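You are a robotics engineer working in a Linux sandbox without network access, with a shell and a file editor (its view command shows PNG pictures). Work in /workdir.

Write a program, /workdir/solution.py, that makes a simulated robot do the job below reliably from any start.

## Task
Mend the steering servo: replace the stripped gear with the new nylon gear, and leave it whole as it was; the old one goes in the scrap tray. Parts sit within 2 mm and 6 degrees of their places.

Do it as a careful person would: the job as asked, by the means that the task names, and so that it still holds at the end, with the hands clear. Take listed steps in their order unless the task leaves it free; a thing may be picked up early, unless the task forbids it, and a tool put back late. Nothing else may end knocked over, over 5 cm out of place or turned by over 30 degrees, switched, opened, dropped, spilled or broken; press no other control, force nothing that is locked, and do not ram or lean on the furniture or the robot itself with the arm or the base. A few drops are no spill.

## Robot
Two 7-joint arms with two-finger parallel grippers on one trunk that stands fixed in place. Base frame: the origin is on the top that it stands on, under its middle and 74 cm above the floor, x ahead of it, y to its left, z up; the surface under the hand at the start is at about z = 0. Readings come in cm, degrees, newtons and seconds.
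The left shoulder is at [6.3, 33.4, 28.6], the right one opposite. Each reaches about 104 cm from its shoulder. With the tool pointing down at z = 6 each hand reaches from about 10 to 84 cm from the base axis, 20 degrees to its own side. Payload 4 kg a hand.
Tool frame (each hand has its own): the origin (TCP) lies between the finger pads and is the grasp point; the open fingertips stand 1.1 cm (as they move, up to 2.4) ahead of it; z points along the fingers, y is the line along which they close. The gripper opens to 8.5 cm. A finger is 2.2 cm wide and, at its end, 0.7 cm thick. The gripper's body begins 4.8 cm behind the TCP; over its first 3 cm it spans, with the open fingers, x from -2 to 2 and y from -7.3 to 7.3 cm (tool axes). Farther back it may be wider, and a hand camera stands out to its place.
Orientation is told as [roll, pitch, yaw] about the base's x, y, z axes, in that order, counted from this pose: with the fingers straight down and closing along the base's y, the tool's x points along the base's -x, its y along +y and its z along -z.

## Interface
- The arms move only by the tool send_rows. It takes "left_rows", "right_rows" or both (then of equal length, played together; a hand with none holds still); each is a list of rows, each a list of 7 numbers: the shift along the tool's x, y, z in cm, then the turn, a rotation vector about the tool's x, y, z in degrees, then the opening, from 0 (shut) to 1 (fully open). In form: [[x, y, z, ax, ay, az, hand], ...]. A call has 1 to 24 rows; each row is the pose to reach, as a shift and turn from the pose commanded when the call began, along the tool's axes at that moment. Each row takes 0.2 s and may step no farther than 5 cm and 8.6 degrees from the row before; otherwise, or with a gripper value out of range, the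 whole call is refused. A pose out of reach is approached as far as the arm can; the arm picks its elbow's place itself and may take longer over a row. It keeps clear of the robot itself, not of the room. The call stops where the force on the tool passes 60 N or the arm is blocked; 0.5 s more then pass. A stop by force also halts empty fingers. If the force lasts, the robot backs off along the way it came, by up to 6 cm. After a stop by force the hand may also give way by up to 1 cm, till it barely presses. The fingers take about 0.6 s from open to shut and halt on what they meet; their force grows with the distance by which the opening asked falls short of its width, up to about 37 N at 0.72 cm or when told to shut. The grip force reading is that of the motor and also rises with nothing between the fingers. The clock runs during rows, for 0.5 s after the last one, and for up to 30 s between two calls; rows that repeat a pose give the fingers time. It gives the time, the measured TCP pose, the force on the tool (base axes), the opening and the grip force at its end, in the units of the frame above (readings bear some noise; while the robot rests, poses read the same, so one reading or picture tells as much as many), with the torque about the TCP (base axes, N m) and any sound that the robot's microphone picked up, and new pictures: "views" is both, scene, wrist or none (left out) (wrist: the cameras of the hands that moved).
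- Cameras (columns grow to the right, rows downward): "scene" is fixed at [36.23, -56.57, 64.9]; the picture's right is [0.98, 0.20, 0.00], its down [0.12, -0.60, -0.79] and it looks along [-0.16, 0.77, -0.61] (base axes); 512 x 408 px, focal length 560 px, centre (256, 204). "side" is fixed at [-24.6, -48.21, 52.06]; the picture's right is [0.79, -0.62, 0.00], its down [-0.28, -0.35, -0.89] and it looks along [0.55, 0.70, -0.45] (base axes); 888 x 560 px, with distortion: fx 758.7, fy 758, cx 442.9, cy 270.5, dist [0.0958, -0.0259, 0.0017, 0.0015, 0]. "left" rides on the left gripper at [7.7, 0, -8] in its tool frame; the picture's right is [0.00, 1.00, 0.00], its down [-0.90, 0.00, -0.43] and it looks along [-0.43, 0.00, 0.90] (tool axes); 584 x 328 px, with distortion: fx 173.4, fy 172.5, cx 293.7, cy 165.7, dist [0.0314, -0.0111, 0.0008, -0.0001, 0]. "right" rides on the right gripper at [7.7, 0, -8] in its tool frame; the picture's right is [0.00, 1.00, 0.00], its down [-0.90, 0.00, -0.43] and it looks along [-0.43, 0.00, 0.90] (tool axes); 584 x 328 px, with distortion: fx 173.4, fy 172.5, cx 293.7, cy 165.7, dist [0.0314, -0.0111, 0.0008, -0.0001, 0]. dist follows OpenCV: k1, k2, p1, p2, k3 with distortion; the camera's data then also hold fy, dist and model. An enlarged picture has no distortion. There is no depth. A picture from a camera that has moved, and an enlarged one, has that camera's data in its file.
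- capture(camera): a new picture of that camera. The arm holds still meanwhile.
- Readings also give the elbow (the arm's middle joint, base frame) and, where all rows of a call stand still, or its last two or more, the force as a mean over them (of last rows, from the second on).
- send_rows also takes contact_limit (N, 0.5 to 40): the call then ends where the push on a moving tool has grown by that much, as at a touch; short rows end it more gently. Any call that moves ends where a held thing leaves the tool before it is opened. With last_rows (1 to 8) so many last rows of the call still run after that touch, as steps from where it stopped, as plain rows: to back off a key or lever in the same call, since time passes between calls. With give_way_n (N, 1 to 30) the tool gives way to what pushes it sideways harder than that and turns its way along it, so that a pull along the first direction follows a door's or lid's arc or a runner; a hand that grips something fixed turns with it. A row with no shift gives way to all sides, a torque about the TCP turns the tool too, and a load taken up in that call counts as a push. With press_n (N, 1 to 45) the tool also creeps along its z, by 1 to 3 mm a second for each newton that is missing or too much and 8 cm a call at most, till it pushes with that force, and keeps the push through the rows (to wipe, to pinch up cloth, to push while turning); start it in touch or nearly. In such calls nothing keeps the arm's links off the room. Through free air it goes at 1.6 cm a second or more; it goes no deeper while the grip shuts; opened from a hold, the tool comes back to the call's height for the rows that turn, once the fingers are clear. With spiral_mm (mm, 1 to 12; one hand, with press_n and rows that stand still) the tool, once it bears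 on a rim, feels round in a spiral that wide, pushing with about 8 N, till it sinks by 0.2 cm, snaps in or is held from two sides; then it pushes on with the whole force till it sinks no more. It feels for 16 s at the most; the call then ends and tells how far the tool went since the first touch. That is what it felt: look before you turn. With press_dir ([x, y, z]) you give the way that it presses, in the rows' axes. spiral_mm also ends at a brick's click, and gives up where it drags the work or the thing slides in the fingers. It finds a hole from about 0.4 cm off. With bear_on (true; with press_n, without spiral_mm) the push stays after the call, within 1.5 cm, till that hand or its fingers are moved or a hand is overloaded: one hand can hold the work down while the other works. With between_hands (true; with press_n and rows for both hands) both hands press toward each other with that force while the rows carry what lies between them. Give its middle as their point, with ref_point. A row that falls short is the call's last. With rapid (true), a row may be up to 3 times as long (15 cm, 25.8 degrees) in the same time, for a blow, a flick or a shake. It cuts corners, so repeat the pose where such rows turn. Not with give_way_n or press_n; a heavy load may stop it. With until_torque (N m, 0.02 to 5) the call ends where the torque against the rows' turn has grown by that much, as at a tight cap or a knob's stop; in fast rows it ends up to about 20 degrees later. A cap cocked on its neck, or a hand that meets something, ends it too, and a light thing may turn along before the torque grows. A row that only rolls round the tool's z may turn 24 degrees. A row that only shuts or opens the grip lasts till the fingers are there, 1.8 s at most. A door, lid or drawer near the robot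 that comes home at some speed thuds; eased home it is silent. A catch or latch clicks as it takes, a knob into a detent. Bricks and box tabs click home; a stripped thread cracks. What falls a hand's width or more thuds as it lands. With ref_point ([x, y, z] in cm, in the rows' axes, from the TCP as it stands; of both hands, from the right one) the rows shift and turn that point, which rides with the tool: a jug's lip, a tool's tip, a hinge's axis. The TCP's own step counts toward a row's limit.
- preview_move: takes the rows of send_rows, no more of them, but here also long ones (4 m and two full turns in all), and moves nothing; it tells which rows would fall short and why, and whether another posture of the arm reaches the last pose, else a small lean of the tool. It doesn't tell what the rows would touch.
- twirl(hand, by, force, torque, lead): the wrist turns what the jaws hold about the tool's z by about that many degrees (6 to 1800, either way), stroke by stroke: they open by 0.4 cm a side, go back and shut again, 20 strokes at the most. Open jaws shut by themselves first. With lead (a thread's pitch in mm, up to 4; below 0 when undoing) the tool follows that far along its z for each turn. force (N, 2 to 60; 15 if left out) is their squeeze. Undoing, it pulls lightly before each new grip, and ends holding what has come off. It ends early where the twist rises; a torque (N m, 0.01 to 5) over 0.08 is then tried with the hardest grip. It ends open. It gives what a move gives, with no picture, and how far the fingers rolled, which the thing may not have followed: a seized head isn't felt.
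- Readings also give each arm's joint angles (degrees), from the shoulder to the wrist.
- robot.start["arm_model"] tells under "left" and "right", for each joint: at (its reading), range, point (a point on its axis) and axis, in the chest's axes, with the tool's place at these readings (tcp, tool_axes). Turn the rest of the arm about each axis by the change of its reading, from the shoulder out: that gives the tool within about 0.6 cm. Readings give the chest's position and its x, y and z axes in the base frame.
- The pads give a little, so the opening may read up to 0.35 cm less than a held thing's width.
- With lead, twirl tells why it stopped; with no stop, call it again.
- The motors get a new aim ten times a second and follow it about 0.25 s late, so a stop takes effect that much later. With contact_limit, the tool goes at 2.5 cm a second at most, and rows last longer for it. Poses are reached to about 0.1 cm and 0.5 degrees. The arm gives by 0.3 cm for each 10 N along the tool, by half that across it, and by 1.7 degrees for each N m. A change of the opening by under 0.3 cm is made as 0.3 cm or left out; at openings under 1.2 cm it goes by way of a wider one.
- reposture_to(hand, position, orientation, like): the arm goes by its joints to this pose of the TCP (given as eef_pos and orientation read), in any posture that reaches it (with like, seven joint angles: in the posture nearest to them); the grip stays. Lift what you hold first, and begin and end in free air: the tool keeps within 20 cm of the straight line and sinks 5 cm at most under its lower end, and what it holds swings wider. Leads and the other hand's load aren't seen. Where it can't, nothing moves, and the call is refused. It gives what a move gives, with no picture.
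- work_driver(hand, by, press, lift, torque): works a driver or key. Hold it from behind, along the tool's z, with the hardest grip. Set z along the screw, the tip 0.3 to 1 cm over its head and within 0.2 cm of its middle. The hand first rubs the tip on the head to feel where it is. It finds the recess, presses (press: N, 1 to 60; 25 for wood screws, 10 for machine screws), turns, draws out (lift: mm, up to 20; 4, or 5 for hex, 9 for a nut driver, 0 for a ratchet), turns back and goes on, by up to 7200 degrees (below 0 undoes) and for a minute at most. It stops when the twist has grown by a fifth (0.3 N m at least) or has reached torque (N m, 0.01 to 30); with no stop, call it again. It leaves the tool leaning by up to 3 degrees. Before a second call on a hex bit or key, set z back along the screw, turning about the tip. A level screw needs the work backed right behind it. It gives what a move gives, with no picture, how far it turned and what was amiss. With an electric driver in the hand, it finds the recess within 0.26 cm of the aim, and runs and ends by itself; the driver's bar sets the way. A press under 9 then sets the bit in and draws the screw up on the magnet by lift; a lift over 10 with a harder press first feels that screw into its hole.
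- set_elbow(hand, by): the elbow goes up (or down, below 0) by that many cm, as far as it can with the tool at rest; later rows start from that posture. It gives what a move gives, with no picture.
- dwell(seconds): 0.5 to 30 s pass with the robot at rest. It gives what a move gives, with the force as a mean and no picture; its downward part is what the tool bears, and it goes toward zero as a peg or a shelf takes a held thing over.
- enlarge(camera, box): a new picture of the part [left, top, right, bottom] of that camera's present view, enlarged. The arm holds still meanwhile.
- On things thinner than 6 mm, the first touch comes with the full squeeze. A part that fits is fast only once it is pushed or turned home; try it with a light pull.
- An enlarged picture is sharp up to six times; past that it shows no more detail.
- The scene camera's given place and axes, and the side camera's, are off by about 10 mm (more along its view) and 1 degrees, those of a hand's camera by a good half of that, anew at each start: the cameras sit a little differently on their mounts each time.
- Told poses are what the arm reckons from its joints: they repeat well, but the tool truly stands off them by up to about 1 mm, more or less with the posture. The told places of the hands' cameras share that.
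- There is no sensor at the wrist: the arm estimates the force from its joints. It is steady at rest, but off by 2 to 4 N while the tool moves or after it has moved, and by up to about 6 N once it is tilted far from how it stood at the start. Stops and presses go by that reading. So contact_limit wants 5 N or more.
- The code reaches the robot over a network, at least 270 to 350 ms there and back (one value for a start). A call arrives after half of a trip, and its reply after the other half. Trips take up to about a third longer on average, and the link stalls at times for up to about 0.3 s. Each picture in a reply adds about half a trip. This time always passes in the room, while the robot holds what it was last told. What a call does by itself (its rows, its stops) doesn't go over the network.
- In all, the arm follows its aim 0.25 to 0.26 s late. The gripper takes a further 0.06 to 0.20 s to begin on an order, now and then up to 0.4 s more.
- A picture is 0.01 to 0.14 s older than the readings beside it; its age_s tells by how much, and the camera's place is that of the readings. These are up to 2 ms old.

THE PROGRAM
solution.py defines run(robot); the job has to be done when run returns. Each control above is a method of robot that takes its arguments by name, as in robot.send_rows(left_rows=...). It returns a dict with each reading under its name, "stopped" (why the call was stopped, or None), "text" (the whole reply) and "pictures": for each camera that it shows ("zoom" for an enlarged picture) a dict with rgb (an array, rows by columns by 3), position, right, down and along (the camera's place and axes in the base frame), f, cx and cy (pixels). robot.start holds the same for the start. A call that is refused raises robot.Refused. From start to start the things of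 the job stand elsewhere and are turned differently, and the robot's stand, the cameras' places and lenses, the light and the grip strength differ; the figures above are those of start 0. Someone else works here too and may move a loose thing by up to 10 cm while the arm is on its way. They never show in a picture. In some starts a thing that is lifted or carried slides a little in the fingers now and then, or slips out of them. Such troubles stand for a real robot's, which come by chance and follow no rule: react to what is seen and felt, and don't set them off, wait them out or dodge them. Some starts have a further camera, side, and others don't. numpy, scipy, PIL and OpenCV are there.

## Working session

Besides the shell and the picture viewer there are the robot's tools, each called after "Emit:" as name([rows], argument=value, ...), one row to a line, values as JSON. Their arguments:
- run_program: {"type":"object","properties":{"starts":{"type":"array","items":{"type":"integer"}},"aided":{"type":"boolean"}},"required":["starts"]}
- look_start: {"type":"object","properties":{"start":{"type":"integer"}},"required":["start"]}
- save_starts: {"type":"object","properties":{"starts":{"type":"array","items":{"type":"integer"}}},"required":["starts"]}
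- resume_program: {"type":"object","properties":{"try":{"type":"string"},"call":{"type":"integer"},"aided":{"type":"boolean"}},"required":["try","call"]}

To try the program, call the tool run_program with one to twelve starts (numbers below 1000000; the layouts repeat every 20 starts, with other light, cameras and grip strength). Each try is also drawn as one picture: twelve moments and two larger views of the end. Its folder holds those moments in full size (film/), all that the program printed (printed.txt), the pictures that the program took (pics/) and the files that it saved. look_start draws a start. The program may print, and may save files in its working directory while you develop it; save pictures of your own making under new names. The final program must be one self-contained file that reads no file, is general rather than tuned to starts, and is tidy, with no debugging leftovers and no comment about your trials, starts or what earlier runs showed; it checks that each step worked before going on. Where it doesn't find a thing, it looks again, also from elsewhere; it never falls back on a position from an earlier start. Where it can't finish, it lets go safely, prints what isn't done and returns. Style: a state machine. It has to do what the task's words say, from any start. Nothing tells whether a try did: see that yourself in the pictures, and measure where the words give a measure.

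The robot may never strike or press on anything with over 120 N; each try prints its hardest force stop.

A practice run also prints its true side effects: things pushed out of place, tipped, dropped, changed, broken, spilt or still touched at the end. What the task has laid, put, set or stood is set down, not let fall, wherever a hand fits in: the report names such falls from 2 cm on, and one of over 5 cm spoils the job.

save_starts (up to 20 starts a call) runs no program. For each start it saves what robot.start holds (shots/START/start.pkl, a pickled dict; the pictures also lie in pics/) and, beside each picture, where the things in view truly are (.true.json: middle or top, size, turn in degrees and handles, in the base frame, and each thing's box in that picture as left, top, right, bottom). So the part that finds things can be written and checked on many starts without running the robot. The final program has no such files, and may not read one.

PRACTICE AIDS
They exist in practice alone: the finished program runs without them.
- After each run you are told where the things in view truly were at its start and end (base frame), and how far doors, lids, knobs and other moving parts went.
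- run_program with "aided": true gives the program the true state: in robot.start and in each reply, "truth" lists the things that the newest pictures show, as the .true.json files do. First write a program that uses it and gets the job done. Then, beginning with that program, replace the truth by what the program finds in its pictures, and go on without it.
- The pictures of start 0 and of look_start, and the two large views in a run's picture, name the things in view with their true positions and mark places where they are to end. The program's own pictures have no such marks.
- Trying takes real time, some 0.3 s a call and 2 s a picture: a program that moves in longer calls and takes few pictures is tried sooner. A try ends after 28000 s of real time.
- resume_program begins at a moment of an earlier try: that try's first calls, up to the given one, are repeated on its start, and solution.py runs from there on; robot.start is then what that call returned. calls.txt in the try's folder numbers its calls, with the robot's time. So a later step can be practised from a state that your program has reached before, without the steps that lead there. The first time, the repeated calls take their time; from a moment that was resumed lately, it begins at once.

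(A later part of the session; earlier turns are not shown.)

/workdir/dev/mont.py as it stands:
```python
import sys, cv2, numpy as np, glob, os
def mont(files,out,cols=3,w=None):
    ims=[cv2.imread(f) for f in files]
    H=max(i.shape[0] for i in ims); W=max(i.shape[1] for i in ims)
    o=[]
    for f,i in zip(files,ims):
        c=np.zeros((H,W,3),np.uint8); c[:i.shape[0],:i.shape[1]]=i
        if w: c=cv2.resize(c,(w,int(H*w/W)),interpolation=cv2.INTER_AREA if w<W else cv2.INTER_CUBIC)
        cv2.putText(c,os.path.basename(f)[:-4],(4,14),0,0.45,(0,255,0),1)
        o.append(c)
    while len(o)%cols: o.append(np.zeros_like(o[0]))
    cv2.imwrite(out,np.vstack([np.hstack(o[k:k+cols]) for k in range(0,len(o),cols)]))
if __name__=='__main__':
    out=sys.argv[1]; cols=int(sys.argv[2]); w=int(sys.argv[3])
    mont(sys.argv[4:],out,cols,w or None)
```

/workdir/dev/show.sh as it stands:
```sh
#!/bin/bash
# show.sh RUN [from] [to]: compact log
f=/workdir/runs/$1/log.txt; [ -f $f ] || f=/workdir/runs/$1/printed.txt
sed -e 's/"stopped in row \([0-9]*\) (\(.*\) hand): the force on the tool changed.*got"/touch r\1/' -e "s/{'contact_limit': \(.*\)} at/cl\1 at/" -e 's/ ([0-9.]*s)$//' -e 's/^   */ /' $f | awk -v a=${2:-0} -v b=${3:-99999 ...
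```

Emit:
run_program(starts=[140,141,142,143,144,145,146,148,149,150,151,152], aided=true)

```text
start 140: the program ran to its end; ended at 446 s after 301 calls; force stops 0; side effects: none; picture: runs/035_start140/film.png
truly, at the start (base frame, cm): steering servo middle [27.2, 9.8, 4.2], turned -100.0 degrees; nylon gear middle [23.6, -11.6, 1.9], turned -4.0 degrees; gear cover middle [27.3, 10.0, 6.5], turned -100.0 degrees; blue servo horn middle [26.9, 8.1, 8.5], turned -100.0 degrees; scrap tray top [14.4, -2.9, 1.1], turned -15.0 degrees; leaflet middle [50.9, 12.0, 13.3], turned -94.0 degrees; repair board middle [25.9, 6.4, 1.4], turned -86.0 degrees; scrap tray middle [14.3, -2.9, 2.0], turned -15.0 degrees
truly, at the end (base frame, cm): steering servo middle [27.3, 9.7, 4.2], turned -99.0 degrees; nylon gear middle [27.3, 9.7, 6.3], turned 21.0 degrees; gear cover middle [27.3, 9.9, 6.5], turned -99.0 degrees; blue servo horn middle [27.0, 8.0, 8.5], turned 170.0 degrees; stripped gear middle [11.8, -4.4, 1.6], turned -95.0 degrees; scrap tray top [13.2, -4.0, 1.0], turned 0.0 degrees; repair board middle [25.9, 6.4, 1.4], turned -86.0 degrees; leaflet middle [50.9, 12.0, 13.3], turned -94.0 degrees; scrap tray middle [13.0, -4.0, 1.9], turned 0.0 degrees; teal club t-shirt middle [28.2, 60.2, 4.3], its own corners (two of the hem, then the upper outer ends) [[27.5, 72.7, 0.9], [29.8, 58.2, 0.2], [17.6, 69.9, 0.3], [34.4, 68.4, 0.1]], the middle of its top edge [25.3, 47.2, 1.1], 13% lying open
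DROP ('servo horn', None)
CARRY: the servo horn left the fingers
INSPECT: the stripped gear is not where it was
The servo is mended.

start 141: the program ran to its end; ended at 385 s after 261 calls; force stops 0; side effects: none; picture: runs/035_start141/film.png
truly, at the start (base frame, cm): steering servo middle [35.2, 24.0, 4.2], turned -164.0 degrees; nylon gear middle [20.5, 1.9, 1.9], turned 172.0 degrees; gear cover middle [35.4, 24.0, 6.5], turned -164.0 degrees; blue servo horn middle [33.6, 23.5, 8.5], turned -164.0 degrees; scrap tray top [7.1, 8.2, 1.5], turned -55.0 degrees; leaflet middle [44.6, 1.8, 13.3], turned -137.0 degrees; repair board middle [26.2, 16.6, 1.4], turned -132.0 degrees; teal club t-shirt middle [62.4, 51.0, 4.3], its own corners (two of the hem, then the upper outer ends) [[70.8, 60.3, 0.9], [62.2, 48.4, 0.2], [61.9, 65.3, 0.3], [72.7, 52.3, 0.1]], the middle of its top edge [51.2, 43.8, 1.1], 13% lying open; scrap tray middle [7.1, 8.2, 2.4], turned -55.0 degrees
truly, at the end (base frame, cm): steering servo middle [35.2, 24.0, 4.2], turned -164.0 degrees; brass gear middle [36.8, 24.5, 6.0], turned -164.0 degrees; nylon gear middle [35.2, 24.0, 6.3], turned 166.0 degrees; output gear middle [33.6, 23.5, 7.1], turned -164.0 degrees; gear cover middle [30.6, 17.3, 2.9], turned 175.0 degrees; blue servo horn middle [23.1, 22.4, 1.8], turned -160.0 degrees; stripped gear middle [7.1, 8.1, 2.3], turned -140.0 degrees; scrap tray top [7.1, 8.2, 1.5], turned -55.0 degrees
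truly, parts that move: green card mailer right inner wall turns from 90 (shut) to 0 (open) degrees: 0 at the start, 0 to 0 on the way, 0 at the end; green card mailer right outer wall turns from 90 (shut) to 0 (open) degrees: -0 at the start, -0 to -0 on the way, -0 at the end; green card mailer right front ear turns from 90 (shut) to 0 (open) degrees: -0 at the start, -0 to -0 on the way, -0 at the end; green card mailer front wall turns from 90 (shut) to 0 (open) degrees: 0 at the start, 0 to 0 on the way, 0 at the end
DROP ('gear cover', None)
CARRY: the gear cover left the fingers
PLAN: there is no way to move the gear cover
Not done: the gear cover is not in the servo; the servo horn is not in the servo

start 142: the program ran to its end; ended at 325 s after 272 calls; force stops 0; side effects: none; picture: runs/035_start142/film.png
truly, at the start (base frame, cm): steering servo middle [39.9, 14.8, 4.2], turned -132.0 degrees; nylon gear middle [30.4, 4.8, 1.9], turned 139.0 degrees; gear cover middle [40.0, 14.9, 6.5], turned -132.0 degrees; blue servo horn middle [38.7, 13.5, 8.5], turned -132.0 degrees; scrap tray top [23.0, -3.4, 1.5], turned -162.0 degrees; leaflet middle [49.5, -11.4, 13.3], turned -137.0 degrees; scrap tray middle [23.0, -3.4, 2.4], turned -162.0 degrees; repair board middle [36.0, 10.3, 1.4], turned -129.0 degrees; teal club t-shirt middle [69.5, 43.9, 4.3], its own corners (two of the hem, then the upper outer ends) [[77.9, 53.2, 0.9], [69.2, 41.3, 0.2], [69.0, 58.2, 0.3], [79.7, 45.3, 0.1]], the middle of its top edge [58.3, 36.7, 1.1], 13% lying open
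truly, at the end (base frame, cm): steering servo middle [39.8, 14.8, 4.2], turned -132.0 degrees; brass gear middle [41.0, 16.0, 6.0], turned -133.0 degrees; nylon gear middle [30.4, 4.8, 1.9], turned 139.0 degrees; output gear middle [38.7, 13.5, 7.1], turned -132.0 degrees; gear cover middle [50.8, 15.1, 2.4], turned -87.0 degrees; blue servo horn middle [37.4, 2.3, 1.8], turned -140.0 degrees; stripped gear middle [39.8, 14.8, 6.3], turned -132.0 degrees; scrap tray top [23.0, -3.4, 1.5], turned -162.0 degrees; repair board middle [36.0, 10.3, 1.4], turned -129.0 degrees; leaflet middle [49.5, -11.4, 13.3], turned -137.0 degrees; teal club t-shirt middle [69.5, 43.9, 4.3], its own corners (two of the hem, then the upper outer ends) [[77.9, 53.2, 0.9], [69.2, 41.3, 0.2], [69.0, 58.2, 0.3], [79.7, 45.3, 0.1]], the middle of its top edge [58.3, 36.7, 1.1], 13% lying open; scrap tray middle [23.0, -3.4, 2.4], turned -162.0 degrees
DROP ('gear cover', None)
CARRY: the gear cover left the fingers
SEARCH: the right hand did not get where it was sent
SEARCH: the right hand did not get where it was sent
SEARCH: the right hand did not get where it was sent
SEARCH: the right hand did not get where it was sent
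SEARCH: the right hand did not get where it was sent
SEARCH: the right hand did not get where it was sent
SEARCH: the right hand did not get where it was sent
SEARCH: the right hand did not get where it was sent
SEARCH: the right hand did not get where it was sent
SEARCH: the right hand did not get where it was sent
SEARCH: the right hand did not get where it was sent
SEARCH: the right hand did not get where it was sent
SEARCH: the right hand did not get where it was sent
SEARCH: the right hand did not get where it was sent
SEARCH: the right hand did not get where it was sent
SEARCH: the right hand did not get where it was sent
SEARCH: the right hand did not get where it was sent
SEARCH: the right hand did not get where it was sent
SEARCH: the right hand did not get where it was sent
SEARCH: the right hand did not get where it was sent
SEARCH: the right hand did not get where it was sent
SEARCH: the right hand did not get where it was sent
SEARCH: the right hand did not get where it was sent
SEARCH: the right hand did not get where it was sent
SEARCH: the right hand did not get where it was sent
CHOOSE: too many attempts
WITHDRAW: the right hand did not get where it was sent
Not done: the stripped gear is not in the scrap tray; the nylon gear is not in the servo; the gear cover is not in the servo; the servo horn is not in the servo

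start 143: the program ran to its end; ended at 621 s after 383 calls; force stops 0; side effects: none; picture: runs/035_start143/film.png
truly, at the start (base frame, cm): steering servo middle [27.1, -4.2, 4.2], turned -137.0 degrees; nylon gear middle [20.5, 4.1, 1.9], turned 103.0 degrees; gear cover middle [27.3, -4.1, 6.5], turned -137.0 degrees; blue servo horn middle [25.9, -5.4, 8.5], turned -137.0 degrees; scrap tray top [35.3, 6.8, 1.5], turned -150.0 degrees; leaflet middle [45.3, -14.7, 13.3], turned -139.0 degrees; scrap tray middle [35.3, 6.8, 2.4], turned -150.0 degrees; repair board middle [26.7, 0.1, 1.4], turned -132.0 degrees; teal club t-shirt middle [62.4, 36.8, 4.3], its own corners (two of the hem, then the upper outer ends) [[70.8, 46.1, 0.9], [62.2, 34.3, 0.2], [61.9, 51.2, 0.3], [72.7, 38.2, 0.1]], the middle of its top edge [51.2, 29.7, 1.1], 13% lying open
truly, at the end (base frame, cm): steering servo middle [27.1, -4.2, 4.2], turned -137.0 degrees; nylon gear middle [27.1, -4.2, 6.3], turned 13.0 degrees; gear cover middle [27.3, -4.1, 6.5], turned -137.0 degrees; blue servo horn middle [25.9, -5.4, 8.5], turned -137.0 degrees; stripped gear middle [34.8, 9.0, 2.3], turned 126.0 degrees; scrap tray top [35.2, 7.6, 1.5], turned -154.0 degrees; repair board middle [26.7, 0.2, 1.4], turned -132.0 degrees; leaflet middle [45.3, -14.7, 13.3], turned -139.0 degrees; scrap tray middle [35.2, 7.6, 2.4], turned -154.0 degrees
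DROP ('stripped gear', 'scrap tray')
CARRY: the stripped gear left the fingers
GRASP: the fingers met something on their way to the stripped gear
GRASP: the fingers met something on their way to the stripped gear
APPROACH: the right hand did not get where it was sent
APPROACH: the gear cover is not where it was
The servo is mended.

start 144: the program ran to its end; ended at 514 s after 350 calls; force stops 0; side effects: none; picture: runs/035_start144/film.png
truly, at the start (base frame, cm): steering servo middle [21.1, 9.0, 4.2], turned -152.0 degrees; nylon gear middle [11.9, -18.3, 1.9], turned 42.0 degrees; gear cover middle [21.3, 9.1, 6.5], turned -152.0 degrees; blue servo horn middle [19.6, 8.2, 8.5], turned -152.0 degrees; scrap tray top [24.1, -15.0, 1.5], turned -92.0 degrees; leaflet middle [47.7, 6.7, 13.3], turned -87.0 degrees; scrap tray middle [24.1, -15.0, 2.4], turned -92.0 degrees; repair board middle [20.2, 1.2, 1.4], turned -92.0 degrees
truly, at the end (base frame, cm): steering servo middle [21.2, 8.9, 4.2], turned -151.0 degrees; nylon gear middle [21.2, 8.9, 6.3], turned -1.0 degrees; gear cover middle [21.3, 9.0, 6.5], turned -151.0 degrees; blue servo horn middle [19.7, 8.1, 8.5], turned 164.0 degrees; stripped gear middle [24.2, -15.0, 2.3], turned -180.0 degrees; scrap tray top [24.1, -15.0, 1.5], turned -92.0 degrees; repair board middle [20.2, 1.2, 1.4], turned -92.0 degrees; leaflet middle [47.7, 6.7, 13.3], turned -87.0 degrees; scrap tray middle [24.1, -15.0, 2.4], turned -92.0 degrees; teal club t-shirt middle [23.1, 55.2, 4.3], its own corners (two of the hem, then the upper outer ends) [[22.5, 67.7, 0.9], [24.7, 53.2, 0.2], [12.6, 64.9, 0.3], [29.4, 63.4, 0.1]], the middle of its top edge [20.3, 42.2, 1.1], 13% lying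 open
DROP ('servo horn', 'servo')
CARRY: the servo horn left the fingers
APPROACH: the right hand did not get where it was sent
The servo is mended.

start 145: the program ran to its end; ended at 478 s after 326 calls; force stops 0; side effects: none; picture: runs/035_start145/film.png
truly, at the start (base frame, cm): steering servo middle [32.1, 7.8, 4.2], turned -143.0 degrees; nylon gear middle [24.7, 12.2, 1.9], turned -45.0 degrees; gear cover middle [32.3, 8.0, 6.5], turned -143.0 degrees; blue servo horn middle [30.8, 6.8, 8.5], turned -143.0 degrees; scrap tray top [22.9, -4.1, 1.5], turned -66.0 degrees; leaflet middle [45.9, -8.2, 13.3], turned -133.0 degrees; scrap tray middle [22.9, -4.1, 2.4], turned -66.0 degrees; repair board middle [29.4, 9.3, 1.4], turned -137.0 degrees; teal club t-shirt middle [62.4, 43.9, 4.3], its own corners (two of the hem, then the upper outer ends) [[70.8, 53.2, 0.9], [62.2, 41.3, 0.2], [61.9, 58.2, 0.3], [72.7, 45.3, 0.1]], the middle of its top edge [51.2, 36.7, 1.1], 13% lying open
truly, at the end (base frame, cm): steering servo middle [32.2, 7.8, 4.2], turned -142.0 degrees; nylon gear middle [32.1, 7.8, 6.3], turned -171.0 degrees; gear cover middle [32.3, 8.0, 6.5], turned -142.0 degrees; blue servo horn middle [30.8, 6.8, 8.5], turned -142.0 degrees; stripped gear middle [22.9, -4.1, 2.3], turned 126.0 degrees; scrap tray top [22.9, -4.1, 1.5], turned -66.0 degrees; repair board middle [29.4, 9.3, 1.4], turned -137.0 degrees; leaflet middle [45.9, -8.2, 13.3], turned -133.0 degrees; scrap tray middle [22.9, -4.1, 2.4], turned -66.0 degrees
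DROP ('stripped gear', 'scrap tray')
CARRY: the stripped gear left the fingers
VERIFY: the nylon gear came down beside its seat
The servo is mended.

start 146: the program ran to its end; ended at 444 s after 302 calls; force stops 0; side effects: none; picture: runs/035_start146/film.png
truly, at the start (base frame, cm): steering servo middle [35.4, 12.7, 4.2], turned 176.0 degrees; nylon gear middle [23.7, 8.1, 1.9], turned -51.0 degrees; gear cover middle [35.6, 12.7, 6.5], turned 176.0 degrees; blue servo horn middle [33.7, 12.8, 8.5], turned 176.0 degrees; scrap tray top [14.4, -2.4, 1.5], turned 70.0 degrees; leaflet middle [50.0, -7.8, 13.3], turned -129.0 degrees; teal club t-shirt middle [69.5, 43.9, 4.3], its own corners (two of the hem, then the upper outer ends) [[77.9, 53.2, 0.9], [69.2, 41.3, 0.2], [69.0, 58.2, 0.3], [79.7, 45.3, 0.1]], the middle of its top edge [58.3, 36.7, 1.1], 13% lying open; repair board middle [31.7, 10.0, 1.4], turned -129.0 degrees; scrap tray middle [14.4, -2.4, 2.4], turned 70.0 degrees
truly, at the end (base frame, cm): steering servo middle [35.4, 12.8, 4.2], turned 176.0 degrees; nylon gear middle [35.4, 12.7, 6.3], turned -94.0 degrees; gear cover middle [35.6, 12.7, 6.5], turned 176.0 degrees; blue servo horn middle [33.7, 12.9, 8.5], turned 176.0 degrees; stripped gear middle [14.4, -2.4, 2.3], turned 160.0 degrees; scrap tray top [14.4, -2.4, 1.5], turned 70.0 degrees; repair board middle [31.7, 10.1, 1.4], turned -129.0 degrees; leaflet middle [50.0, -7.8, 13.3], turned -129.0 degrees; scrap tray middle [14.4, -2.4, 2.4], turned 70.0 degrees
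DROP ('output gear', 'servo')
CARRY: the output gear left the fingers
The servo is mended.

start 148: the program ran to its end; ended at 441 s after 314 calls; force stops 0; side effects: none; picture: runs/035_start148/film.png
truly, at the start (base frame, cm): steering servo middle [33.5, 20.2, 4.2], turned -138.0 degrees; nylon gear middle [19.6, 5.9, 0.9], turned -162.0 degrees; gear cover middle [33.6, 20.3, 6.5], turned -138.0 degrees; blue servo horn middle [32.2, 19.1, 8.5], turned -138.0 degrees; scrap tray top [33.0, 6.5, 1.5], turned -172.0 degrees; scrap tray middle [33.0, 6.5, 2.4], turned -172.0 degrees; repair board middle [31.4, 11.6, 1.4], turned -102.0 degrees; leaflet middle [58.4, 16.7, 13.3], turned -92.0 degrees; teal club t-shirt middle [33.1, 65.2, 4.3], its own corners (two of the hem, then the upper outer ends) [[32.4, 77.7, 0.9], [34.7, 63.2, 0.2], [22.6, 74.9, 0.3], [39.4, 73.4, 0.1]], the middle of its top edge [30.3, 52.2, 1.1], 13% lying open
truly, at the end (base frame, cm): steering servo middle [33.5, 20.0, 4.2], turned -138.0 degrees; nylon gear middle [33.5, 20.0, 6.3], turned -110.0 degrees; gear cover middle [33.6, 20.2, 6.5], turned -138.0 degrees; blue servo horn middle [32.3, 18.9, 8.5], turned -138.0 degrees; stripped gear middle [33.0, 6.4, 2.3], turned -80.0 degrees; scrap tray top [33.0, 6.5, 1.5], turned -172.0 degrees; repair board middle [31.4, 11.6, 1.4], turned -102.0 degrees; scrap tray middle [33.0, 6.5, 2.4], turned -172.0 degrees; leaflet middle [58.4, 16.7, 13.3], turned -92.0 degrees
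DROP ('output gear', 'servo')
CARRY: the output gear left the fingers
The servo is mended.

start 149: the program ran to its end; ended at 232 s after 161 calls; force stops 0; side effects: none; picture: runs/035_start149/film.png
truly, at the start (base frame, cm): steering servo middle [30.5, 13.6, 4.2], turned -126.0 degrees; nylon gear middle [20.1, -9.3, 1.9], turned 2.0 degrees; gear cover middle [30.6, 13.7, 6.5], turned -126.0 degrees; blue servo horn middle [29.5, 12.2, 8.5], turned -126.0 degrees; scrap tray top [13.6, 1.6, 1.1], turned 114.0 degrees; leaflet middle [53.6, 7.2, 13.3], turned -89.0 degrees; repair board middle [27.3, 6.5, 1.4], turned -100.0 degrees; teal club t-shirt middle [28.1, 60.2, 4.3], its own corners (two of the hem, then the upper outer ends) [[27.4, 72.7, 0.9], [29.7, 58.2, 0.2], [17.6, 69.9, 0.3], [34.4, 68.4, 0.1]], the middle of its top edge [25.3, 47.2, 1.1], 13% lying open; scrap tray middle [13.5, 1.6, 2.0], turned 114.0 degrees
truly, at the end (base frame, cm): steering servo middle [30.5, 13.6, 4.2], turned -126.0 degrees; nylon gear middle [20.1, -9.3, 1.9], turned 2.0 degrees; output gear middle [29.5, 12.2, 7.1], turned -126.0 degrees; gear cover middle [30.6, 13.7, 6.5], turned -126.0 degrees; blue servo horn middle [29.2, 12.9, 8.8], turned -143.0 degrees; scrap tray top [13.7, 1.6, 1.1], turned 113.0 degrees; scrap tray middle [13.6, 1.6, 2.0], turned 113.0 degrees; repair board middle [27.3, 6.5, 1.4], turned -100.0 degrees; leaflet middle [53.6, 7.2, 13.3], turned -89.0 degrees; teal club t-shirt middle [28.1, 60.2, 4.3], its own corners (two of the hem, then the upper outer ends) [[27.4, 72.7, 0.9], [29.7, 58.2, 0.2], [17.6, 69.9, 0.3], [34.4, 68.4, 0.1]], the middle of its top edge [25.3, 47.2, 1.1], 13% lying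 open
DROP ('servo horn', None)
CARRY: the servo horn left the fingers
SEARCH: the servo horn is nowhere to be seen
Not done: the stripped gear is not in the scrap tray; the nylon gear is not in the servo; the servo horn is not in the servo

start 150: the program ran to its end; ended at 581 s after 436 calls; force stops 0; side effects: none; picture: runs/035_start150/film.png
truly, at the start (base frame, cm): steering servo middle [40.3, 17.1, 4.2], turned -137.0 degrees; nylon gear middle [16.8, -2.7, 1.9], turned -78.0 degrees; gear cover middle [40.5, 17.2, 6.5], turned -137.0 degrees; blue servo horn middle [39.1, 15.9, 8.5], turned -137.0 degrees; scrap tray top [35.8, -0.1, 1.5], turned -34.0 degrees; leaflet middle [49.4, -10.7, 13.3], turned -134.0 degrees; scrap tray middle [35.8, -0.1, 2.4], turned -34.0 degrees; repair board middle [34.8, 7.8, 1.4], turned -134.0 degrees; teal club t-shirt middle [69.5, 43.9, 4.3], its own corners (two of the hem, then the upper outer ends) [[77.9, 53.2, 0.9], [69.2, 41.3, 0.2], [69.0, 58.2, 0.3], [79.7, 45.3, 0.1]], the middle of its top edge [58.3, 36.7, 1.1], 13% lying open
truly, at the end (base frame, cm): steering servo middle [40.3, 17.0, 4.2], turned -137.0 degrees; nylon gear middle [40.3, 17.0, 6.3], turned -107.0 degrees; gear cover middle [40.5, 17.1, 6.5], turned -137.0 degrees; blue servo horn middle [49.2, 19.6, 1.8], turned -132.0 degrees; stripped gear middle [35.8, -0.2, 2.3], turned -120.0 degrees; scrap tray top [35.8, -0.1, 1.5], turned -34.0 degrees; repair board middle [34.8, 7.8, 1.4], turned -134.0 degrees; leaflet middle [49.4, -10.7, 13.3], turned -134.0 degrees; scrap tray middle [35.8, -0.1, 2.4], turned -34.0 degrees; teal club t-shirt middle [69.5, 43.9, 4.3], its own corners (two of the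 hem, then the upper outer ends) [[77.9, 53.2, 0.9], [69.2, 41.3, 0.2], [69.0, 58.2, 0.3], [79.7, 45.3, 0.1]], the middle of its top edge [58.3, 36.7, 1.1], 13% lying open
DROP ('output gear', 'peg')
CARRY: the output gear left the fingers
APPROACH: the servo horn is not where it was
SEARCH: the right hand did not get where it was sent
SEARCH: the right hand did not get where it was sent
SEARCH: the right hand did not get where it was sent
SEARCH: the right hand did not get where it was sent
SEARCH: the right hand did not get where it was sent
SEARCH: the right hand did not get where it was sent
SEARCH: the right hand did not get where it was sent
SEARCH: the right hand did not get where it was sent
SEARCH: the right hand did not get where it was sent
SEARCH: the right hand did not get where it was sent
SEARCH: the right hand did not get where it was sent
SEARCH: the right hand did not get where it was sent
SEARCH: the right hand did not get where it was sent
SEARCH: the right hand did not get where it was sent
SEARCH: the right hand did not get where it was sent
SEARCH: the right hand did not get where it was sent
SEARCH: the right hand did not get where it was sent
SEARCH: the right hand did not get where it was sent
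SEARCH: the right hand did not get where it was sent
SEARCH: the right hand did not get where it was sent
SEARCH: the right hand did not get where it was sent
SEARCH: the right hand did not get where it was sent
SEARCH: the right hand did not get where it was sent
SEARCH: the right hand did not get where it was sent
CHOOSE: too many attempts
WITHDRAW: the right hand did not get where it was sent
Not done: the servo horn is not in the servo

start 151: the program ran to its end; ended at 588 s after 372 calls; force stops 0; side effects: none; picture: runs/035_start151/film.png
truly, at the start (base frame, cm): steering servo middle [35.3, 10.5, 4.2], turned -126.0 degrees; nylon gear middle [44.6, 8.3, 1.9], turned -176.0 degrees; gear cover middle [35.4, 10.7, 6.5], turned -126.0 degrees; blue servo horn middle [34.3, 9.1, 8.5], turned -126.0 degrees; scrap tray top [27.2, -5.1, 1.5], turned 39.0 degrees; leaflet middle [49.6, -11.3, 13.3], turned -136.0 degrees; scrap tray middle [27.2, -5.1, 2.4], turned 39.0 degrees; teal club t-shirt middle [69.5, 43.9, 4.3], its own corners (two of the hem, then the upper outer ends) [[77.9, 53.2, 0.9], [69.2, 41.3, 0.2], [69.0, 58.2, 0.3], [79.7, 45.3, 0.1]], the middle of its top edge [58.3, 36.7, 1.1], 13% lying open; repair board middle [33.9, 9.1, 1.4], turned -128.0 degrees
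truly, at the end (base frame, cm): steering servo middle [35.3, 10.4, 4.2], turned -126.0 degrees; nylon gear middle [35.2, 10.4, 6.3], turned 144.0 degrees; gear cover middle [35.4, 10.6, 6.5], turned -126.0 degrees; blue servo horn middle [34.3, 9.1, 8.5], turned -126.0 degrees; stripped gear middle [27.3, -5.0, 2.3], turned -60.0 degrees; scrap tray top [27.3, -5.0, 1.5], turned 39.0 degrees; repair board middle [33.9, 9.1, 1.4], turned -128.0 degrees; scrap tray middle [27.3, -5.0, 2.4], turned 39.0 degrees; leaflet middle [49.6, -11.3, 13.3], turned -136.0 degrees
DROP ('output gear', 'servo')
CARRY: the output gear left the fingers
The servo is mended.

start 152: the program ran to its end; ended at 480 s after 331 calls; force stops 0; side effects: none; picture: runs/035_start152/film.png
truly, at the start (base frame, cm): steering servo middle [34.3, 14.0, 4.2], turned -136.0 degrees; nylon gear middle [21.4, 7.0, 1.9], turned 140.0 degrees; gear cover middle [34.4, 14.1, 6.5], turned -136.0 degrees; blue servo horn middle [33.1, 12.8, 8.5], turned -136.0 degrees; scrap tray top [28.0, -3.4, 1.5], turned 89.0 degrees; leaflet middle [51.6, -9.1, 13.3], turned -138.0 degrees; scrap tray middle [28.0, -3.4, 2.4], turned 89.0 degrees; repair board middle [32.8, 9.1, 1.4], turned -124.0 degrees
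truly, at the end (base frame, cm): steering servo middle [34.3, 13.8, 4.2], turned -136.0 degrees; nylon gear middle [34.3, 13.8, 6.3], turned -165.0 degrees; gear cover middle [34.4, 13.9, 6.5], turned -136.0 degrees; blue servo horn middle [33.1, 12.6, 8.5], turned 89.0 degrees; stripped gear middle [28.0, -3.4, 2.3], turned -180.0 degrees; scrap tray top [28.0, -3.3, 1.5], turned 89.0 degrees; repair board middle [32.8, 9.2, 1.4], turned -124.0 degrees; scrap tray middle [28.0, -3.3, 2.4], turned 89.0 degrees; leaflet middle [51.6, -9.1, 13.3], turned -138.0 degrees
DROP ('gear cover', 'servo')
CARRY: the gear cover left the fingers
GRASP: the fingers did not close on the servo horn
The servo is mended.
```

```bash
cd /workdir && dev/show.sh 035_start142 125 175 | cut -c1-330 | head -30; echo; dev/show.sh 035_start150 | grep -n -B12 -A8 -m1 "SEARCH: the right" | cut -c1-330
```

```text
 131.6 CARRY right gear cover -> None
CARRY: the gear cover left the fingers
 131.6 RECOVER right gear cover -> None
 TRUE steering servo [39.8, 14.8, 4.2] -132.0 0; brass gear [41.0, 16.0, 6.0] -133.0 0; nylon gear [30.4, 4.8, 1.9] 139.0 0; output gear [38.7, 13.5, 7.1] -132.0 0; gear cover [50.8, 15.1, 2.4] -87.0 180; blue servo horn
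 131.6 SEARCH right gear cover -> None
 L028 n=360 share 0.55 [42.16 17.5   2.76] yaw -42.4 tilt 93.2
 send  at [48.63 20.67 24.62] err [-0.11 -0.05 -3.38] F [-0.2  2.2  0.3] w 2.48 ['right hand out of reach, approached as far as the arm can: row 2 (row 2: joint 4 at its end (1 is at the shoulder); short by 0.7 cm and 0.
SEARCH: the right hand did not get where it was sent
 138.7 RECOVER right gear cover -> None
 TRUE steering servo [39.8, 14.8, 4.2] -132.0 0; brass gear [41.0, 16.0, 6.0] -133.0 0; nylon gear [30.4, 4.8, 1.9] 139.0 0; output gear [38.7, 13.5, 7.1] -132.0 0; gear cover [50.8, 15.1, 2.4] -87.0 180; blue servo horn
 138.7 SEARCH right gear cover -> None
 L029 n=360 share 0.37 [45.19 15.22  5.08] yaw 145.8 tilt 90.4
 send  at [48.71 20.61 24.3 ] err [ 0.  -0.1 -3.7] F [0.5 0.5 0.7] w 2.48 ['right hand out of reach, approached as far as the arm can: row 2 (row 2: joint 4 at its end (1 is at the shoulder); short by 1.0 cm and 0.0 degr
SEARCH: the right hand did not get where it was sent
 148.3 RECOVER right gear cover -> None
 TRUE steering servo [39.8, 14.8, 4.2] -132.0 0; brass gear [41.0, 16.0, 6.0] -133.0 0; nylon gear [30.4, 4.8, 1.9] 139.0 0; output gear [38.7, 13.5, 7.1] -132.0 0; gear cover [50.8, 15.1, 2.4] -87.0 180; blue servo horn
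 148.3 SEARCH right gear cover -> None
 L030 n=360 share 0.52 [42.13 17.54  2.69] yaw 138.5 tilt 93.4
 send  at [48.61 20.67 24.53] err [-0.11 -0.05 -3.47] F [1.  0.7 1.2] w 2.48 ['right hand out of reach, approached as far as the arm can: row 2 (row 2: joint 4 at its end (1 is at the shoulder); short by 0.8 cm and 0.0 d
SEARCH: the right hand did not get where it was sent
 155.3 RECOVER right gear cover -> None
 TRUE steering servo [39.8, 14.8, 4.2] -132.0 0; brass gear [41.0, 16.0, 6.0] -133.0 0; nylon gear [30.4, 4.8, 1.9] 139.0 0; output gear [38.7, 13.5, 7.1] -132.0 0; gear cover [50.8, 15.1, 2.4] -87.0 180; blue servo horn
 155.3 SEARCH right gear cover -> None
 L031 n=360 share 0.56 [42.17 17.44  2.64] yaw 136.8 tilt 93.7
 send  at [48.68 20.62 24.36] err [-0.04 -0.1  -3.64] F [-0.3  1.6  0.9] w 2.48 ['right hand out of reach, approached as far as the arm can: row 2 (row 2: joint 4 at its end (1 is at the shoulder); short by 0.9 cm and 0.
SEARCH: the right hand did not get where it was sent
 162.6 RECOVER right gear cover -> None
 TRUE steering servo [39.8, 14.8, 4.2] -132.0 0; brass gear [41.0, 16.0, 6.0] -133.0 0; nylon gear [30.4, 4.8, 1.9] 139.0 0; output gear [38.7, 13.5, 7.1] -132.0 0; gear cover [50.8, 15.1, 2.4] -87.0 180; blue servo horn
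 162.6 SEARCH right gear cover -> None
 L032 n=360 share 0.53 [42.15 17.52  2.79] yaw 137.4 tilt 93.2

206- 388.7 PLAN right servo horn -> servo
207- grasp [52.63 17.59  3.8 ] yaw -139.9 tilt 0.0 berth [39.21 15.87  7.89] yaw -137.0 tilt 0.0 goal [39.21 15.87 10.59] yaw -136.9 tilt 0.0 lift 0.0
208- 388.7 APPROACH right servo horn -> servo
209- L072 n=1 share 0.91 [52.64 17.58  1.01] yaw -140.0 tilt 0.6
210- L073 n=1 share 0.02 [52.66 18.07  1.04] yaw -132.0 tilt 1.1
211- L074 n=47 share 0.82 [53.9  18.96  2.5 ] yaw -28.3 tilt 107.7
212-APPROACH: the servo horn is not where it was
213- 396.7 RECOVER right servo horn -> servo
214- TRUE steering servo [40.3, 17.0, 4.2] -137.0 0; nylon gear [40.3, 17.0, 6.3] -107.0 0; gear cover [40.5, 17.1, 6.5] -137.0 0; blue servo horn [49.2, 19.6, 1.8] -132.0 0; stripped gear [35.8, -0.2, 2.3] -120.0 0; leaflet
215- 402.7 SEARCH right servo horn -> servo
216- L075 n=47 share 0.67 [53.52 18.97  2.31] yaw -21.2 tilt 101.1
217- send  at [52.54 17.49 24.48] err [-0.12 -0.11 -3.52] F [-0.4  0.2 -1.2] w 3.69 ['right hand out of reach, approached as far as the arm can: row 2 (row 2: joint 4 at its end (1 is at the shoulder); short by 0.8 cm and 0.
218:SEARCH: the right hand did not get where it was sent
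219- 409.3 RECOVER right servo horn -> servo
220- TRUE steering servo [40.3, 17.0, 4.2] -137.0 0; nylon gear [40.3, 17.0, 6.3] -107.0 0; gear cover [40.5, 17.1, 6.5] -137.0 0; blue servo horn [49.2, 19.6, 1.8] -132.0 0; stripped gear [35.8, -0.2, 2.3] -120.0 0; leaflet
221- 409.3 SEARCH right servo horn -> servo
222- L076 n=47 share 0.63 [54.66 20.66  2.03] yaw -33.7 tilt 75.8
223- send  at [52.66 17.51 23.84] err [-0.02 -0.06 -4.16] F [ 0.5 -0.6 -1.8] w 3.69 ['right hand out of reach, approached as far as the arm can: row 2 (row 2: joint 4 at its end (1 is at the shoulder); short by 1.5 cm and 0.
224-SEARCH: the right hand did not get where it was sent
225- 419.5 RECOVER right servo horn -> servo
226- TRUE steering servo [40.3, 17.0, 4.2] -137.0 0; nylon gear [40.3, 17.0, 6.3] -107.0 0; gear cover [40.5, 17.1, 6.5] -137.0 0; blue servo horn [49.2, 19.6, 1.8] -132.0 0; stripped gear [35.8, -0.2, 2.3] -120.0 0; leaflet
```

```bash
cd /workdir && dev/show.sh 035_start141 120 160 | cut -c1-260 | head -30; dev/show.sh 035_start141 300 | cut -c1-260 | tail -50; echo; dev/show.sh 035_start149 80 | cut -c1-260 | head -70
```

```text
 135.2 CARRY right gear cover -> None
CARRY: the gear cover left the fingers
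 135.2 RECOVER right gear cover -> None
 TRUE steering servo [35.2, 24.0, 4.2] -164.0 0; brass gear [36.8, 24.5, 6.0] -164.0 0; nylon gear [20.5, 1.9, 1.9] 172.0 0; output gear [33.6, 23.5, 7.1] -164.0 0; gear cover [30.5, 17.1, 2.9] 175.0 20; blue servo horn 
 135.2 SEARCH right gear cover -> None
 L028 n=360 share 0.08 [19.28 10.27  2.85] yaw -150.9 tilt 88.6
 L029 n=360 share 0.48 [30.38 17.08  1.14] yaw 175.0 tilt 3.3
 leaflet [13.83 -0.09]
 148.9 PLAN right output gear -> peg
 grasp [33.11 23.46  8.57] yaw -163.9 tilt 0.0 berth [16.27 10.76  1.6 ] yaw -160.0 tilt 0.0 goal [15.89 10.62  4.67] yaw -160.0 tilt 0.0 lift 0.0
 148.9 APPROACH right output gear -> peg
 L030 n=1 share 0.58 [35.15 24.02  1.1 ] yaw -163.8 tilt 0.0
 L031 n=1 share 0.87 [33.52 23.54  5.53] yaw -160.1 tilt 0.1
 output gear in servo: [1.71 0.   4.4 ] yaw 3.7 tilt 0.0 
 156.3 GRASP right output gear -> peg
 send cl6.0 at [33.12 23.4   8.55] err [-0.01 -0.01 -0.02] F [-0.3  0.   0. ] w 3.39 
 301.7 INSERT right output gear -> servo
 send cl6.0 at [33.09 23.39  8.42] err [-0.02  0.    0.54] F [0.3 1.5 2. ] w 2.28 [touch r20]
 306.9 VERIFY right output gear -> servo
 L061 n=1 share 0.74 [33.5  23.59  5.46] yaw -160.4 tilt 0.3
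 output gear in hand: [-0.48 -0.12 -2.95] yaw 3.9 tilt 0.5 [-0.41  0.31  0.  ]
 306.9 RELEASE right output gear -> servo
 L062 n=1 share 0.65 [35.17 24.05  1.1 ] yaw -163.9 tilt 0.0
 L063 n=1 share 0.87 [33.55 23.57  5.51] yaw -160.3 tilt 0.1
 output gear in servo: [1.69 0.01 4.4 ] yaw 3.7 tilt 0.0 
 312.4 PLAN right gear cover -> servo
 312.4 SWAP right gear cover -> servo
 350.6 PLAN left gear cover -> servo
 350.6 SWAP left gear cover -> servo
 320.1 SEARCH right gear cover -> servo
 unreachable [30.41 16.96 20.  ] yaw -164.6 tilt 0.0
 unreachable [30.41 16.96 20.  ] yaw -145.5 tilt 0.0
 unreachable [30.41 16.96 20.  ] yaw 154.5 tilt 0.0
 unreachable [30.41 16.96 20.  ] yaw -115.5 tilt 0.0
 unreachable [30.41 16.96 20.  ] yaw 124.5 tilt 0.0
 unreachable [30.41 16.96 20.  ] yaw -85.5 tilt 0.0
 unreachable [26.91 23.03 20.  ] yaw -159.1 tilt 0.0
 L079 n=360 share 0.39 [30.4  17.1   3.53] yaw 34.7 tilt 175.4
 L080 n=360 share 0.44 [30.15 17.14  3.44] yaw -113.6 tilt 178.0
 leaflet [13.83 -0.09]
 377.9 PLAN right gear cover -> servo
 377.9 SWAP right gear cover -> servo
 359.3 PLAN left gear cover -> servo
PLAN: there is no way to move the gear cover
 359.3 ABANDON left gear cover -> servo
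 TRUE steering servo [35.2, 24.0, 4.2] -164.0 0; brass gear [36.8, 24.5, 6.0] -164.0 0; nylon gear [35.2, 24.0, 6.3] 166.0 0; output gear [33.6, 23.5, 7.1] -164.0 0; gear cover [30.6, 17.3, 2.9] 175.0 20; blue servo horn
 359.3 WITHDRAW left gear cover -> servo
 359.3 REPORT left gear cover -> servo
Not done: the gear cover is not in the servo; the servo horn is not in the servo

 91.1 CARRY right servo horn -> None
CARRY: the servo horn left the fingers
 91.1 RECOVER right servo horn -> None
 TRUE steering servo [30.5, 13.6, 4.2] -126.0 0; nylon gear [20.1, -9.3, 1.9] 2.0 0; gear cover [30.6, 13.7, 6.5] -126.0 0; blue servo horn [29.2, 12.9, 8.8] -143.0 66; leaflet [53.6, 7.2, 13.3] -89.0 0; teal club t-shir
 91.1 SEARCH right servo horn -> None
 L023 n=47 share 0.60 [19.39 20.8   2.74] yaw -96.8 tilt 113.4
 L024 n=47 share 0.54 [40.18 18.04  2.13] yaw -115.3 tilt 81.4
 L025 n=47 share 0.57 [39.65 14.85  2.19] yaw -78.9 tilt 80.9
 L026 n=47 share 0.71 [24.11 27.9   1.92] yaw -170.9 tilt 77.3
 L027 n=47 share 0.68 [29.17 15.19  3.46] yaw -126.1 tilt 111.9
 L028 n=47 share 0.73 [26.74 14.44  1.99] yaw 72.1 tilt 67.9
 L029 n=47 share 0.69 [42.01 23.53  2.67] yaw 127.2 tilt 108.8
 L030 n=235 share 0.67 [31.08 12.44  9.39] yaw 8.7 tilt 99.2
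 L031 n=47 share 0.62 [38.48 28.15  2.5 ] yaw -60.0 tilt 92.0
 L032 n=47 share 0.63 [19.67 19.96  2.8 ] yaw -108.6 tilt 106.7
 L033 n=102 share 0.65 [29.95 16.17  3.47] yaw -156.9 tilt 72.4
 L034 n=47 share 0.65 [36.56 28.01  2.4 ] yaw -13.0 tilt 91.7
 L035 n=47 share 0.54 [18.52 15.79  2.86] yaw -113.1 tilt 109.2
 L036 n=47 share 0.55 [38.12  9.85  2.91] yaw 100.7 tilt 106.6
 L037 n=47 share 0.60 [33.97 19.82  2.25] yaw 151.0 tilt 81.2
 L038 n=47 share 0.56 [26.36 28.35  2.46] yaw 161.8 tilt 94.8
 L039 n=102 share 0.60 [32.41 10.74  4.82] yaw -24.9 tilt 93.0
 L040 n=47 share 0.21 [27.63  8.08  2.4 ] yaw 135.2 tilt 91.6
 L041 n=47 share 0.58 [16.57  0.85  2.45] yaw 106.4 tilt 104.1
SEARCH: the servo horn is nowhere to be seen
 226.5 ABANDON right servo horn -> None
 TRUE steering servo [30.5, 13.6, 4.2] -126.0 0; nylon gear [20.1, -9.3, 1.9] 2.0 0; gear cover [30.6, 13.7, 6.5] -126.0 0; blue servo horn [29.2, 12.9, 8.8] -143.0 66; leaflet [53.6, 7.2, 13.3] -89.0 0; teal club t-shir
 226.5 WITHDRAW right servo horn -> None
 231.6 REPORT right servo horn -> None
Not done: the stripped gear is not in the scrap tray; the nylon gear is not in the servo; the servo horn is not in the servo
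```

```bash
cd /workdir && python dev/mont.py /tmp/m.png 3 520 runs/035_start142/L028.jpg runs/035_start150/L073.jpg runs/035_start150/L075.jpg runs/035_start141/L029.jpg runs/035_start141/L079.jpg runs/035_start141/L080.jpg runs/035_start149/L023.jpg runs/035_start149/L027.jpg runs/035_start149/L030.jpg runs/035_start149/L033.jpg runs/035_start149/L039.jpg runs/035_start149/film/11*.png
```

```text
(no output)
```

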